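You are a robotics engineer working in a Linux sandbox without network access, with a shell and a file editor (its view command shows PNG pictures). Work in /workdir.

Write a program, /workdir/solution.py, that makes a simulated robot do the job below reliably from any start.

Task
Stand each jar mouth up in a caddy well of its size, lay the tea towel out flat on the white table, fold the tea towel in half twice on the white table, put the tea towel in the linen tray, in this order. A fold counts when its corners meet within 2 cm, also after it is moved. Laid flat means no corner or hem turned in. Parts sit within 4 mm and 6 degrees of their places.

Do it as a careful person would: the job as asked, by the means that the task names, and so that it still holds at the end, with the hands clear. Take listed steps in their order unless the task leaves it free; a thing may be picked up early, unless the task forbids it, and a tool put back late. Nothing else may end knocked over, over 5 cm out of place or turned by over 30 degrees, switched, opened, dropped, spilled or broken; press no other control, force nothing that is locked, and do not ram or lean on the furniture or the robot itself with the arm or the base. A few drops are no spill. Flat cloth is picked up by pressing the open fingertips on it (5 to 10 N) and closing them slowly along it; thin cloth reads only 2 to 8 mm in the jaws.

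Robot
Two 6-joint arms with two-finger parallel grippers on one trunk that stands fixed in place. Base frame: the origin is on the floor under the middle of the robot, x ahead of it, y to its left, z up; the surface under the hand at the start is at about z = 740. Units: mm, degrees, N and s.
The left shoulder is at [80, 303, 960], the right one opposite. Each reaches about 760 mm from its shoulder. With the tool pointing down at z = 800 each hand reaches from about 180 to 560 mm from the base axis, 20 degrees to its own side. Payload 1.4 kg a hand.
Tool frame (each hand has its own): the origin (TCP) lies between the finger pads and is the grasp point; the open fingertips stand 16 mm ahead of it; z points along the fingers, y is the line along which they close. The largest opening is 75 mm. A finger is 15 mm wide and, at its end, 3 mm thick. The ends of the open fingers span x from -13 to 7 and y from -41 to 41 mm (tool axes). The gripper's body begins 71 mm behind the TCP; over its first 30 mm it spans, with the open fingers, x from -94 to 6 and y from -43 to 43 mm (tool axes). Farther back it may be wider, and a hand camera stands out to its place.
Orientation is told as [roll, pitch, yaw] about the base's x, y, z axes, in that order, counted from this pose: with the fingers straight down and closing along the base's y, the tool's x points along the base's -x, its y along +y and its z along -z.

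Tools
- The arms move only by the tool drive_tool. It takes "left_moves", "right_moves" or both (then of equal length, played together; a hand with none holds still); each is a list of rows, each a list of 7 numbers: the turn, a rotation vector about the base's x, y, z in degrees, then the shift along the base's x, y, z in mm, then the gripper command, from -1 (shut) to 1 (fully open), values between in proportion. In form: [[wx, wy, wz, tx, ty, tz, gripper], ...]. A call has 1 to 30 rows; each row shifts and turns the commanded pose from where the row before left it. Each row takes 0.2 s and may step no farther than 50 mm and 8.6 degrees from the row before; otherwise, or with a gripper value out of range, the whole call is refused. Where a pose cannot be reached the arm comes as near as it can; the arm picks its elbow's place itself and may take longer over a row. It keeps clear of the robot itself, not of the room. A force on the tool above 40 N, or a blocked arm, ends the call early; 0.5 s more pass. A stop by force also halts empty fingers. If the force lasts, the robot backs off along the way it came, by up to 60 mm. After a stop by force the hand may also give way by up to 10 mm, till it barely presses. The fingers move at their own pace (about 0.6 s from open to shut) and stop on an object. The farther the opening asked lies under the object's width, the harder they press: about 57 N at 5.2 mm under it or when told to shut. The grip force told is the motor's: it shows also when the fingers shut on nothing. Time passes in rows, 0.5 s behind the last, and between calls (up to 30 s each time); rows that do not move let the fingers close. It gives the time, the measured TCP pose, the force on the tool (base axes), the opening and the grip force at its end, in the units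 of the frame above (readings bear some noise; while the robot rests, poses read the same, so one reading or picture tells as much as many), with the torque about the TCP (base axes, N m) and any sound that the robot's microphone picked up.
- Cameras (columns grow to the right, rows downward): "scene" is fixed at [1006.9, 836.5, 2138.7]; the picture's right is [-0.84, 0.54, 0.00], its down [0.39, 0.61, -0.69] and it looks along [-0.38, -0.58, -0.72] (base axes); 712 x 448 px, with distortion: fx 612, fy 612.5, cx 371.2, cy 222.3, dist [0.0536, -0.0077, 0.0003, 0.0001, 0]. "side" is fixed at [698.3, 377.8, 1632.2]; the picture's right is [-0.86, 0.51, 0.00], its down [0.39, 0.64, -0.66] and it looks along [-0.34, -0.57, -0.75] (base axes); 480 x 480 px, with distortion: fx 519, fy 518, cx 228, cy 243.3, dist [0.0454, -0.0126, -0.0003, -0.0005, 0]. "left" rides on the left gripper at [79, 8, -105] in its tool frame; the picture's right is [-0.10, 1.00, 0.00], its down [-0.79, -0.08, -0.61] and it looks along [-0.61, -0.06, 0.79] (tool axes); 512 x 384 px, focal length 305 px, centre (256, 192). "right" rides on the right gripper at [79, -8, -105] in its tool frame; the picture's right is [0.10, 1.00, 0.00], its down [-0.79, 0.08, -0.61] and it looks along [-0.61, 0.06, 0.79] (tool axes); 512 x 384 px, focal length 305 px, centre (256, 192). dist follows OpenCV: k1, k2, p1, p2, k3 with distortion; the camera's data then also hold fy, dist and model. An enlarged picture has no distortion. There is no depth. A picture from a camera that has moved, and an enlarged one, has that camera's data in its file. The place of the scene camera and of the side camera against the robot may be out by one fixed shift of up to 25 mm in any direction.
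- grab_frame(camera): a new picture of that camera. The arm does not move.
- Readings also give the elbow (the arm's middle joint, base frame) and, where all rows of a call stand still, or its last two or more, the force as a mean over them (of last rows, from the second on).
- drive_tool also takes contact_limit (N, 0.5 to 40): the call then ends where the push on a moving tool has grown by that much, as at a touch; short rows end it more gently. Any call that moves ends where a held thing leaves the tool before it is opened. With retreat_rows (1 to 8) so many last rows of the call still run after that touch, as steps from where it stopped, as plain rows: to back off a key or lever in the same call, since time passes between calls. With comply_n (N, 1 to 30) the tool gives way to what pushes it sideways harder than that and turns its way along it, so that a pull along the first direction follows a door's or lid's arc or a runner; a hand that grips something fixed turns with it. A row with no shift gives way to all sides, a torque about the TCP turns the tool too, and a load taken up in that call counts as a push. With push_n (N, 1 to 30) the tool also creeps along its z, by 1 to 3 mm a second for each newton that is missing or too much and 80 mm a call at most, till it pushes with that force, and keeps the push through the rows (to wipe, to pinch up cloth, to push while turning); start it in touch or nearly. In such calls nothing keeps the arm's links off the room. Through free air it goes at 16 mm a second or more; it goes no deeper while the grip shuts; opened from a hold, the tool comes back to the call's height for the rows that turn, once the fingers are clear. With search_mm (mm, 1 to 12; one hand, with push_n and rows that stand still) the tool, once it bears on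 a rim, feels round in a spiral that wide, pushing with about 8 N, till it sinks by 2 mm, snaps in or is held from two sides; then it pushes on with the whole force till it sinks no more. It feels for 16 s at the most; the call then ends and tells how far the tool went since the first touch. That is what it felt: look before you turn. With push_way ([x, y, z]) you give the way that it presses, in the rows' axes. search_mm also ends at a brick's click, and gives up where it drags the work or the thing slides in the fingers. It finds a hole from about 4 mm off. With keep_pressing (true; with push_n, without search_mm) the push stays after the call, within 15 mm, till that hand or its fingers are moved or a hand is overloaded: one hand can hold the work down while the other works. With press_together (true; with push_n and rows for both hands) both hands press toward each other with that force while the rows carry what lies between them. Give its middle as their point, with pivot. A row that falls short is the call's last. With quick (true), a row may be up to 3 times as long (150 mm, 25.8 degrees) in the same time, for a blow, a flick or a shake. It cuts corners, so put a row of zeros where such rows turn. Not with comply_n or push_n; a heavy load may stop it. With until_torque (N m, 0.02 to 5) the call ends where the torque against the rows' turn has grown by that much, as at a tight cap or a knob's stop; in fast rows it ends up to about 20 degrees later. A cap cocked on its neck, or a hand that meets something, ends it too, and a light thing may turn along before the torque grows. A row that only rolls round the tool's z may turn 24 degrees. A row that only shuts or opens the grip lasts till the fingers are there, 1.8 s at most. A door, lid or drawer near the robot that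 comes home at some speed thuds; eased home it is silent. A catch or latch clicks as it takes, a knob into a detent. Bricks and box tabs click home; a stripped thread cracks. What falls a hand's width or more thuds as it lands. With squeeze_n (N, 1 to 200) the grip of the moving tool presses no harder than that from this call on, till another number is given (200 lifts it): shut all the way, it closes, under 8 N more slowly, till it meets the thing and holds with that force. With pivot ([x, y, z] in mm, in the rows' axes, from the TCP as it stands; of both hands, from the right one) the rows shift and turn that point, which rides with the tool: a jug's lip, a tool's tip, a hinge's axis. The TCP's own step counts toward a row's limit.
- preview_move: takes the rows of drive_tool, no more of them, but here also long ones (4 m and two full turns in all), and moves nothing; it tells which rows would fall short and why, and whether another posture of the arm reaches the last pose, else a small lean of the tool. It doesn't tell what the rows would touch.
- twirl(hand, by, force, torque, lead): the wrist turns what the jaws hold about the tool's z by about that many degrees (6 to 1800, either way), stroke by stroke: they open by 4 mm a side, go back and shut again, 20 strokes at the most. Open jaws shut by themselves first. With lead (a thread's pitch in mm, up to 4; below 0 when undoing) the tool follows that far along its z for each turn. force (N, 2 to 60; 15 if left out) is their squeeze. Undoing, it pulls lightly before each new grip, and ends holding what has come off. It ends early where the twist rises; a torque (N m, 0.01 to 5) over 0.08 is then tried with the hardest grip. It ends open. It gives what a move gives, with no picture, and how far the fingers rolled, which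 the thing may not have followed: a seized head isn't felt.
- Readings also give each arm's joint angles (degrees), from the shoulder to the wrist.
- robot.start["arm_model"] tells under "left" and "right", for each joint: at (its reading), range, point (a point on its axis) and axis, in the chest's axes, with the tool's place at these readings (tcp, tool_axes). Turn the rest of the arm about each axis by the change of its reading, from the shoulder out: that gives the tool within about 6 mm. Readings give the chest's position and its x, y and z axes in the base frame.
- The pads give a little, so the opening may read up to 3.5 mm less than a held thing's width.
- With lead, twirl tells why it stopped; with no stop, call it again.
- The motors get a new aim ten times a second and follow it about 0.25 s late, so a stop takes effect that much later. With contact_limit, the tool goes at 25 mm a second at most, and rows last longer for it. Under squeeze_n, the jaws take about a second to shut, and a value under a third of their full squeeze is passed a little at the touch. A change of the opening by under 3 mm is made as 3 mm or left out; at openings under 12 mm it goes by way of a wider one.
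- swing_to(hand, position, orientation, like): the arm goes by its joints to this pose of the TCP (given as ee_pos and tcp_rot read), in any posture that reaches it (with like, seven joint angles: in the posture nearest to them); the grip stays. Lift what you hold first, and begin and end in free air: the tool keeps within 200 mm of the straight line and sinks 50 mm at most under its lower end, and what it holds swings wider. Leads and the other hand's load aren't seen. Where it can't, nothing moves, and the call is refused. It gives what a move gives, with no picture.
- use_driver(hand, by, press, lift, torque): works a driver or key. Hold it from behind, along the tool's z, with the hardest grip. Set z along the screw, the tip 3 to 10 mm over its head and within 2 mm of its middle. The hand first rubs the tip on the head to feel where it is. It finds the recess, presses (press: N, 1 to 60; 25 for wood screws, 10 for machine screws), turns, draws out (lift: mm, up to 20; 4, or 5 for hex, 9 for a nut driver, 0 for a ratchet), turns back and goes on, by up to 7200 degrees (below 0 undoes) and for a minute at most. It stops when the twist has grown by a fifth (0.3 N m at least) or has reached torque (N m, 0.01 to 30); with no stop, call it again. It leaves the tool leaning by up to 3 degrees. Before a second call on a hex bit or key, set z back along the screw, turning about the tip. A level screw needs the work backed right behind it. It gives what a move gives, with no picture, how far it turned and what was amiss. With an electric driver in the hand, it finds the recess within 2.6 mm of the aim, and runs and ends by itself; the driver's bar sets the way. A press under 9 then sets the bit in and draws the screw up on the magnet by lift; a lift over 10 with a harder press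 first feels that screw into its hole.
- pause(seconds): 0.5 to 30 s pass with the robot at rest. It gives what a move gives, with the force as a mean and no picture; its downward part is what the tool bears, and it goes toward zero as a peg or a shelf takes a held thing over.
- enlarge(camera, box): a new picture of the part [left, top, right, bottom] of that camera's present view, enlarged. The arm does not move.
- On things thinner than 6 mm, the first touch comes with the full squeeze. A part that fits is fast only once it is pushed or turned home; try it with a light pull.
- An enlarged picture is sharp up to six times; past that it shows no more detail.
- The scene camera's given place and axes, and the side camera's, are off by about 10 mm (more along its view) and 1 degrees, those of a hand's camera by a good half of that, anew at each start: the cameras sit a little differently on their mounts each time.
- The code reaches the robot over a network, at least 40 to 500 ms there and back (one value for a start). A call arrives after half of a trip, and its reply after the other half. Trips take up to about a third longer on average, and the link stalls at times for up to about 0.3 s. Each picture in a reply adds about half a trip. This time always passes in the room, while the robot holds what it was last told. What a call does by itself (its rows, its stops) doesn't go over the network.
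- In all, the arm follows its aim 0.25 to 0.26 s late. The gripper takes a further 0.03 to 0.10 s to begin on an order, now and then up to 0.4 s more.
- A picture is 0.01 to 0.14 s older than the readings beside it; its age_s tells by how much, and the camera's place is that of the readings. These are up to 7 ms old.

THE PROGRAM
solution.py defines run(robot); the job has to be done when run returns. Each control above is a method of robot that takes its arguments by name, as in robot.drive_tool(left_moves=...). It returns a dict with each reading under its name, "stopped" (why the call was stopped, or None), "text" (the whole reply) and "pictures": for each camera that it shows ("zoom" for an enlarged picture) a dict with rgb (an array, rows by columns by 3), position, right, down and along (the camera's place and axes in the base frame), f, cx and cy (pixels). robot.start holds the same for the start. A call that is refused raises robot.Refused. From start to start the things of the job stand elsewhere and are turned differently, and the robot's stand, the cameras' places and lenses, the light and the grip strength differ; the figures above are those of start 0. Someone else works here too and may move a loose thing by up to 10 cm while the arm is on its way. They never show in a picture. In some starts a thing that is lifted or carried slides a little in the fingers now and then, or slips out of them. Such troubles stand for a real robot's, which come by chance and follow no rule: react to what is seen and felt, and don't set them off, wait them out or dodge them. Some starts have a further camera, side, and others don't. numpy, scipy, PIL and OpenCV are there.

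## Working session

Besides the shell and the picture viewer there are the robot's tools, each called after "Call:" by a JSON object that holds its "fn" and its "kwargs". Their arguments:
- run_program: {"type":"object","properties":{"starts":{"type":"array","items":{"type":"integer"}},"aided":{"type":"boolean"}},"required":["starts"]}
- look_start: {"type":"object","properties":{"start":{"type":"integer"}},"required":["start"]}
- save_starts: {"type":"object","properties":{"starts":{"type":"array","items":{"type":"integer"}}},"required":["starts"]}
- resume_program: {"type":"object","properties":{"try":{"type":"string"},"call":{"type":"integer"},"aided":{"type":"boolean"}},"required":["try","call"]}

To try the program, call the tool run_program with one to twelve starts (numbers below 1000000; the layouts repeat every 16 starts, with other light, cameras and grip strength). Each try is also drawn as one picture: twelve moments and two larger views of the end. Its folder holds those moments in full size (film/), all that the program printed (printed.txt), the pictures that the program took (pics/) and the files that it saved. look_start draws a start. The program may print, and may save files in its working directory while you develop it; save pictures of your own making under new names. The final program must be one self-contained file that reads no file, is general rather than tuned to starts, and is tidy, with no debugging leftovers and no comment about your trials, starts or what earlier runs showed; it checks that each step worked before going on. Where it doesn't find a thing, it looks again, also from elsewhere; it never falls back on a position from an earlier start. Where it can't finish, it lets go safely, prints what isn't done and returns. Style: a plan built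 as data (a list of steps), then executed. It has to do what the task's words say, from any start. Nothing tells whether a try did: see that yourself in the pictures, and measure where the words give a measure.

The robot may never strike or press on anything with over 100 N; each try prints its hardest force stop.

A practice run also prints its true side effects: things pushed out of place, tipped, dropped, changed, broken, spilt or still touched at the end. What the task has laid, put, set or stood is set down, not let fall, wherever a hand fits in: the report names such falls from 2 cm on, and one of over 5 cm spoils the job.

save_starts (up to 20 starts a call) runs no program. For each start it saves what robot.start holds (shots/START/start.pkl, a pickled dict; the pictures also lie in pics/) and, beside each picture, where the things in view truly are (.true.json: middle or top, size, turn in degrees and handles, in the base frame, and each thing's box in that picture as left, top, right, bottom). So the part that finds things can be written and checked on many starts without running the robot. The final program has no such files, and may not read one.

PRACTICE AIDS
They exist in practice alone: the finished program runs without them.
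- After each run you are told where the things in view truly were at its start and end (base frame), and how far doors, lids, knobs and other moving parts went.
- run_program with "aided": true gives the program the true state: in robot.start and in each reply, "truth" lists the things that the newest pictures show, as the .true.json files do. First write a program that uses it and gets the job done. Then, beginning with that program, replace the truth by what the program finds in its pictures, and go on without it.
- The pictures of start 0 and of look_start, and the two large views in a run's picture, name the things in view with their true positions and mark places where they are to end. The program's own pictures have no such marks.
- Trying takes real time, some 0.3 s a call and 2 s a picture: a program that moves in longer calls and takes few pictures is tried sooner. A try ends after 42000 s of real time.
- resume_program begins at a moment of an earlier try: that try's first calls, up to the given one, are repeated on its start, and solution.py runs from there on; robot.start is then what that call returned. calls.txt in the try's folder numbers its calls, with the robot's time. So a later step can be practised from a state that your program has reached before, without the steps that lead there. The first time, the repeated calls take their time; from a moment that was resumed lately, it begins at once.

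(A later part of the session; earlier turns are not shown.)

View /workdir/view/a.png

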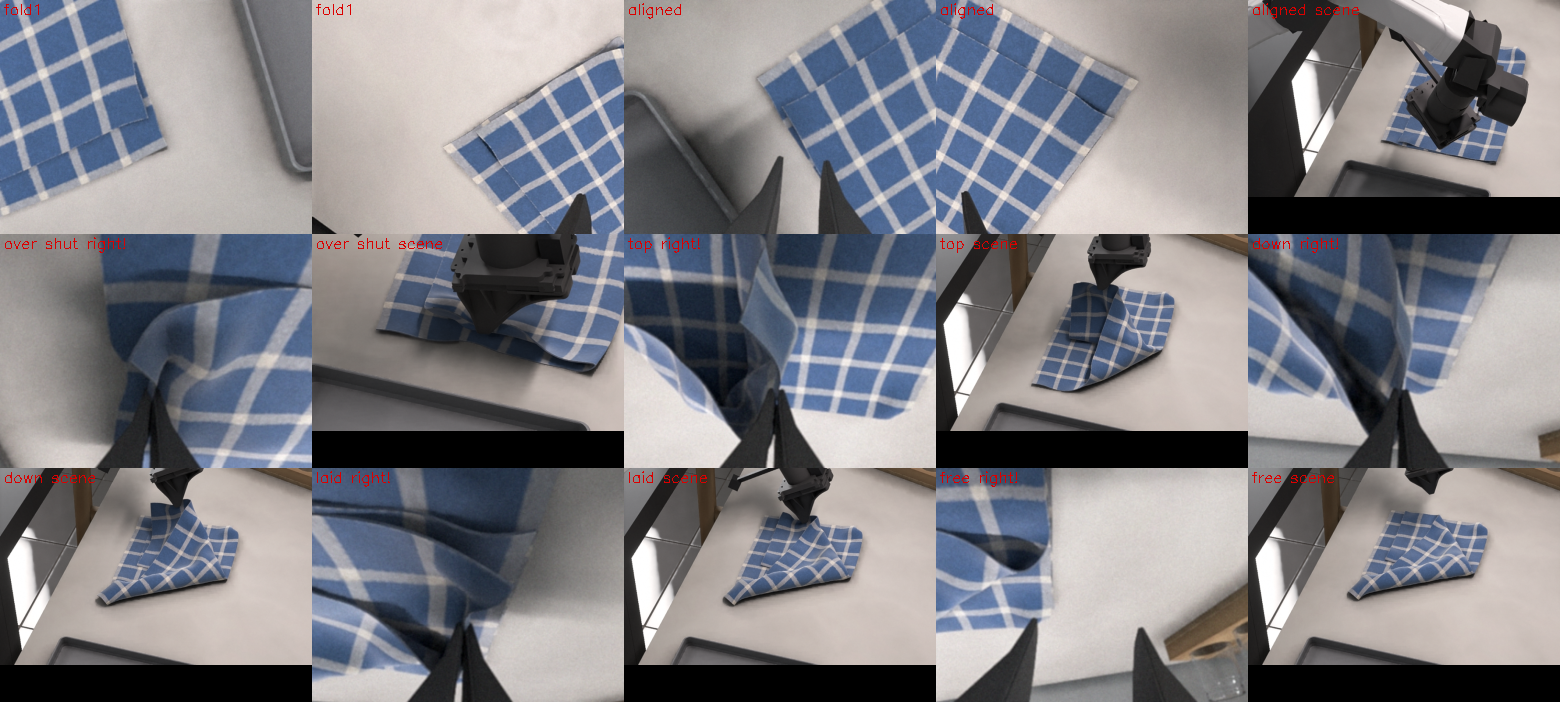

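```bash
cd /workdir; ls src dev; wc -l src/*
```

```text
dev:
__pycache__
c.sh
ed.py
fake.py
harness.py
jr.py
kin.py
kit.py
kit2.py
lg.py
mont.py
o.sh
pick.py
pics.py
pnp.pkl
r.sh
replay.py
rows.py
s.sh
seq.py
smoke.sh
sol.py
t1.py
t10.py
t11.py
t12.py
t13.py
t14.py
t15.py
t16.py
t17.py
t18.py
t19.py
t2.py
t20.py
t21.py
t22.py
t23.py
t24.py
t25.py
t26.py
t27.py
t28.py
t29.py
t3.py
t30.py
t31.py
t32.py
t33.py
t34.py
t35.py
t36.py
t37.py
t38.py
t39.py
t3b.py
t4.py
t5.py
t6.py
t7.py
t8.py
t9.py
truth.py
tw.py
vis0.py
x_calib.py
x_full.py
x_jars.py
x_r.py
x_r1.py
x_r2.py
x_r3.py
x_smoke.py
x_smoke2.py
x_towel.py
xbot.py

src:
00_head.py
10_arm.py
20_rig.py
30_view.py
35_calib.py
40_find.py
42_jars_see.py
43_close.py
45_room.py
50_station.py
55_survey.py
60_jar_plan.py
62_jar_move.py
70_towel_see.py
72_towel_haul.py
74_towel_steps.py
80_plan.py
   106 src/00_head.py
   195 src/10_arm.py
   143 src/20_rig.py
   144 src/30_view.py
   250 src/35_calib.py
   148 src/40_find.py
   145 src/42_jars_see.py
    99 src/43_close.py
    80 src/45_room.py
   154 src/50_station.py
   173 src/55_survey.py
   119 src/60_jar_plan.py
   252 src/62_jar_move.py
   183 src/70_towel_see.py
   238 src/72_towel_haul.py
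   257 src/74_towel_steps.py
    41 src/80_plan.py
  2727 total
```

```bash
cd /workdir; cat src/72_towel_haul.py; cat dev/x_r.py
```

```text
# ------------------------------------------------------------------------------- hauling the towel

HOVER, NEAR = 70.0, 20.0
HAND_ANGLES = [np.array([0, 180]) * DEG, np.arange(-75, 76, 15) * DEG,
               np.arange(-70, 91, 10) * DEG, np.arange(-60, 61, 15) * DEG]
SUBSTEPS, TOP = 6, 4


@dataclass
class Pinch:
    """How the fingers take up cloth and put it down.

    They come down this far open, with their middle `lead` outward of the point at which they meet,
    press with `force`, and stay open by `bulk` at least when they have caught enough.
    `strictness` tells how much the direction in which they close matters, `within` how much the
    place does. They draw the cloth over the table by `drag` and let go at the height `drop`.
    """
    opening: float
    lead: float
    strictness: float
    within: float
    drop: float
    drag: float = 70.0
    force: float = 4.0
    bulk: float = 1.4


# A light pinch with both fingers on the cloth takes the top layer alone.
CORNER_PINCH = Pinch(opening=50, lead=25, strictness=3, within=6, drop=28)
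TIP_PINCH = Pinch(opening=54, lead=27, strictness=0.5, within=10, drop=28)
PEELING_PINCH = Pinch(opening=42, lead=0, strictness=3, within=4, drop=25)
FIRST_FOLD_PINCH = Pinch(opening=46, lead=0, strictness=6, within=2.5, drop=13, drag=120)
SECOND_FOLD_PINCH = Pinch(opening=56, lead=0, strictness=12, within=2.5, drop=15, drag=140, force=12, bulk=3)
TOWING_PINCH = Pinch(opening=54, lead=27, strictness=6, within=4, drop=16, force=8, bulk=3)


@dataclass
class Pull:
    """What one hand does with the towel.

    The fingers meet at the first point of the track, let go at its last point and then move on by
    `sweep`. `outward` is the heading of the line of the fingers that is wanted at each point.
    """
    arm: Arm
    track: np.ndarray
    outward: np.ndarray
    sweep: np.ndarray


def canted_attitude(yaw, lean, cant):
    return turn_about(2, yaw) @ turn_about(0, cant) @ attitude(0, lean)


def cheapest_sequence(costs, axes, weight):
    """The cheapest way through one grid of costs after the other; steps cost their square.

    It never moves along the first axis. Returns the cost and the values of the axes on the way.
    """
    totals = [costs[0]]
    for cost in costs[1:]:
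        total = totals[-1]
        for index, axis in enumerate(axes[1:], 1):
            steps = weight * (axis[:, None] - axis) ** 2
            total = np.moveaxis((np.moveaxis(total, index, -1)[..., None] + steps).min(axis=-2), -1, index)
        totals.append(total + cost)
    grid = np.stack(np.meshgrid(*axes, indexing="ij"), axis=-1).reshape(-1, len(axes))
    way = [grid[totals[-1].argmin()]]
    for total in totals[-2::-1]:
        steps = np.where(grid[:, 0] == way[0][0], weight * norm(grid - way[0]) ** 2, np.inf)
        way.insert(0, grid[(total.ravel() + steps).argmin()])
    return totals[-1].min(), np.array(way)


class Haul:
    """One or two hands pinch the towel, take it along their tracks and let go of it."""

    def __init__(self, station, pulls, kind, stretching=False):
        self.kind = kind
        self.station, self.rig, self.room, self.stretching = station, station.rig, station.room, stretching
        self.pulls, self.paths, costs = pulls, {}, {}
        for pull in pulls * len(pulls):
            costs[pull.arm], self.paths[pull.arm] = self.steer(pull)
            self.cost = sum(costs.values())
            if self.cost > 1e3 or len(self.paths) == len(pulls) and self.mutual_gap > 20:
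                return
        self.cost += 1e3 * (self.mutual_gap < 8)

    @property
    def mutual_gap(self):
        if len(self.paths) < 2:
            return np.inf
        (arm, path), (other, other_path) = self.paths.items()
        return gap_between(arm, path, other, other_path, (self.kind.opening,) * 2).min()

    def steer(self, pull):
        """The cost and the joint path of the best attitudes of a hand along its track."""
        arm, other = pull.arm, self.rig.other(pull.arm)
        spot, beyond = pull.track[0] + self.kind.lead * heading(pull.outward[0]), pull.track[-1] + pull.sweep
        tips = np.vstack([spot + HOVER * UP, spot, pull.track[1:], beyond, beyond + HOVER * UP])
        yaws = np.pad(pull.outward, (1, 2), mode="edge") + np.pi / 2
        flip, twist, lean, cant = np.meshgrid(*HAND_ANGLES, indexing="ij")
        costs = []
        for index, (tip, yaw) in enumerate(zip(tips, yaws)):
            joints = arm.reach_tip(tip, canted_attitude(yaw + flip + twist, lean, cant))
            margin = 6 + 2 * arm.slack(joints) / DEG
            usable = (margin > 6) & ((index != 1) | (cant == 0))
            for opening in np.linspace(self.kind.opening, 0, 4 if index == 1 else 1):
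                margin[usable] = np.minimum(margin[usable], self.room.clearance(arm, joints[usable], opening) - 4)
            usable &= margin > 0
            if not usable.any():
                return np.inf, None
            if other in self.paths:
                gaps = gap_between(arm, joints[usable], other, self.paths[other][index * SUBSTEPS], (self.kind.opening,) * 2)
                margin[usable] = np.minimum(margin[usable], np.maximum(gaps - 14, (gaps - 14) / 6))
            at_rest = index in (1, len(tips) - 3)
            posture = (self.kind.strictness * twist ** 2 + cant ** 2 + 0.3 * lean ** 2) * (3 if at_rest else 0.3)
            costs.append(np.where(usable, 3 * np.exp(-np.maximum(margin, -20) / 7) + posture, 1e4))
        cost, angles = cheapest_sequence(costs, HAND_ANGLES, 2.0)
        angles[:, 0] += yaws
        stations = np.arange(len(tips)) * SUBSTEPS
        tips, angles = (resample(values, stations, np.arange(stations[-1] + 1)) for values in (tips, angles))
        path = arm.reach_tip(tips, canted_attitude(angles[:, :2].sum(axis=1), angles[:, 2], angles[:, 3]))
        is_sound = (arm.slack(path).min() > -2.5 * DEG and abs(np.diff(path, axis=0)).max() < 20 * DEG
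                    and self.room.clearance(arm, path, self.kind.opening).min() > 2)
        return cost + 1e3 * (not is_sound), path

    def shifted(self, arm, index, shift):
        """An arm's posture at a point or part of its path, with the hand shifted."""
        return arm.shift_tip(self.paths[arm][index], shift)

    def approach(self, towel):
        station = self.station
        station.park(*[arm for arm in station.arms if arm not in self.paths] or [self.pulls[1].arm])
        for arm, path in self.paths.items():
            arm.opening = self.kind.opening
            station.travel(arm, path[0], rest=2)
        if any(map(towel.has_moved, station.watch(surroundings(towel.outline, 60)))):
            raise Trouble("the tea towel has been moved")

    def press(self, arms, force):
        """Presses open fingertips on their spots; those that come down beside them try again."""
        shifts = {arm: np.zeros(3) for arm in arms}
        for attempt in range(4):
            self.rig.follow({arm: straight(arm, arm.joints, self.shifted(arm, SUBSTEPS, shift + NEAR * UP))
                             for arm, shift in shifts.items()}, speed=0.4, rest=0)
            self.rig.follow({arm: [self.shifted(arm, SUBSTEPS, shift - 3 * UP)] for arm, shift in shifts.items()},
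                            speed=0.15, press=force, rest=2)
            misses = {arm: at_height(arm.tip - arm.tip_at(self.paths[arm][SUBSTEPS]), 0.0) for arm in shifts}
            shifts = {arm: shifts[arm] - 0.8 * miss for arm, miss in misses.items() if norm(miss) > self.kind.within + attempt}
            if not shifts:
                return

    def gather(self, arms):
        """Closes pressed fingers slowly along the cloth; where a flickering touch ends the call, it goes on."""
        rig, kind, aims = self.rig, self.kind, {}
        openings = np.append(np.linspace(kind.opening, 18.5, 5), [0, 0])
        for pull in self.pulls:
            arm, line = pull.arm, at_height(pull.arm.pose[1][:, 1], 0.0)
            inward = arm.shift_tip(arm.joints, -kind.lead * line * (line @ heading(pull.outward[0]))) - arm.joints
            aims[arm] = arm.aim + np.outer(np.minimum(1.5 - 1.2 * openings / kind.opening, 1), inward)
        for _ in range(4):
            rows = openings < max(arm.width for arm in arms) + 3
            with suppress(Slip):
                rig.send({arm: aims[arm][rows] for arm in arms}, openings[rows])
            if all(arm.grip_force > 30 for arm in arms):
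                return

    def pinch(self):
        """Takes up the cloth, trying again and harder where the fingers catch too little."""
        rig, arms, kind = self.rig, list(self.paths), self.kind
        for attempt in range(4):
            self.press(arms, kind.force + 1.5 * attempt)
            self.gather(arms)
            arms = [arm for arm in arms if arm.width < kind.bulk]
            if not arms:
                return
            rig.follow({arm: [self.shifted(arm, SUBSTEPS, NEAR * UP)] for arm in arms}, speed=0.3)
            rig.set_jaws(dict.fromkeys(arms, kind.opening))
        raise Trouble("the fingers do not catch the towel")

    def advance(self, first, last, speed=0.6):
        """Follows a part of the paths; cloth that slips from one hand in the air is still laid down by the other."""
        parts = {arm: path[first:last + 1] for arm, path in self.paths.items()}
        try:
            self.rig.follow(parts, speed, rest=2)
        except Slip:
            reached = first + sum(norm(part - arm.joints) for arm, part in parts.items()).argmin()
            if reached < 2.5 * SUBSTEPS:
                raise
            self.advance(reached, last, speed)

    def span(self, index):
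        return norm(np.subtract(*(arm.tip_at(path[index]) for arm, path in self.paths.items())))

    def stretch(self, first, last):
        """Parts the hands along their paths till the cloth holds them back, and keeps them that far apart."""
        one, two = self.paths
        steps = int(np.clip(np.ceil((self.span(last) - self.span(first)) / 35), 1, last - first))
        for index in np.linspace(first, last, steps + 1)[1:].round().astype(int):
            self.advance(index, index, speed=0.3)
            if self.span(index) - norm(one.tip - two.tip) > 22:
                break
        inward = unit(two.tip - one.tip) * max(self.span(last) - norm(one.tip - two.tip), 0) / 2
        for arm, shift in ((one, inward), (two, -inward)):
            self.paths[arm][last:] = self.shifted(arm, slice(last, None), shift)

    def carry(self):
        first, top, last = SUBSTEPS + 2, (TOP + 1) * SUBSTEPS, -2 * SUBSTEPS - 1
        if self.stretching:
            self.advance(first, top)
            first = top + SUBSTEPS
            self.stretch(top, first)
        self.advance(first, last)
        self.rig.settle({arm: path[last] for arm, path in self.paths.items()}, within=6, tries=1)

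    def release(self):
        self.rig.set_jaws(dict.fromkeys(self.paths, self.kind.opening))
        self.rig.follow({arm: path[-2 * SUBSTEPS:] for arm, path in self.paths.items()}, speed=0.4)

    def run(self, towel):
        self.approach(towel)
        self.pinch()
        self.carry()
        self.release()


def best_haul(station, options, enough=3):
    """The best of the first few options that the arms can carry out; each is a cost and what makes a haul."""
    found = []
    for cost, *making in sorted(options, key=lambda option: option[0]):
        haul = Haul(station, *making)
        if haul.cost < 1e3:
            found.append((cost + haul.cost, haul))
        if len(found) == enough:
            break
    return min(found, key=lambda option: option[0], default=(0, None))[1]


def experiment(robot):
    st=restore(robot,'/workdir/runs/026_start1/t325.pk'); L,R=st.arms
    tops,way=first_fold(st,0); save(st,'folded')
    SECOND_FOLD_PINCH.force,SECOND_FOLD_PINCH.drag,SECOND_FOLD_PINCH.opening=16,120,50
    show_run(st,second_fold(st,way,[22,160],SECOND_FOLD_PINCH),'L2')
```

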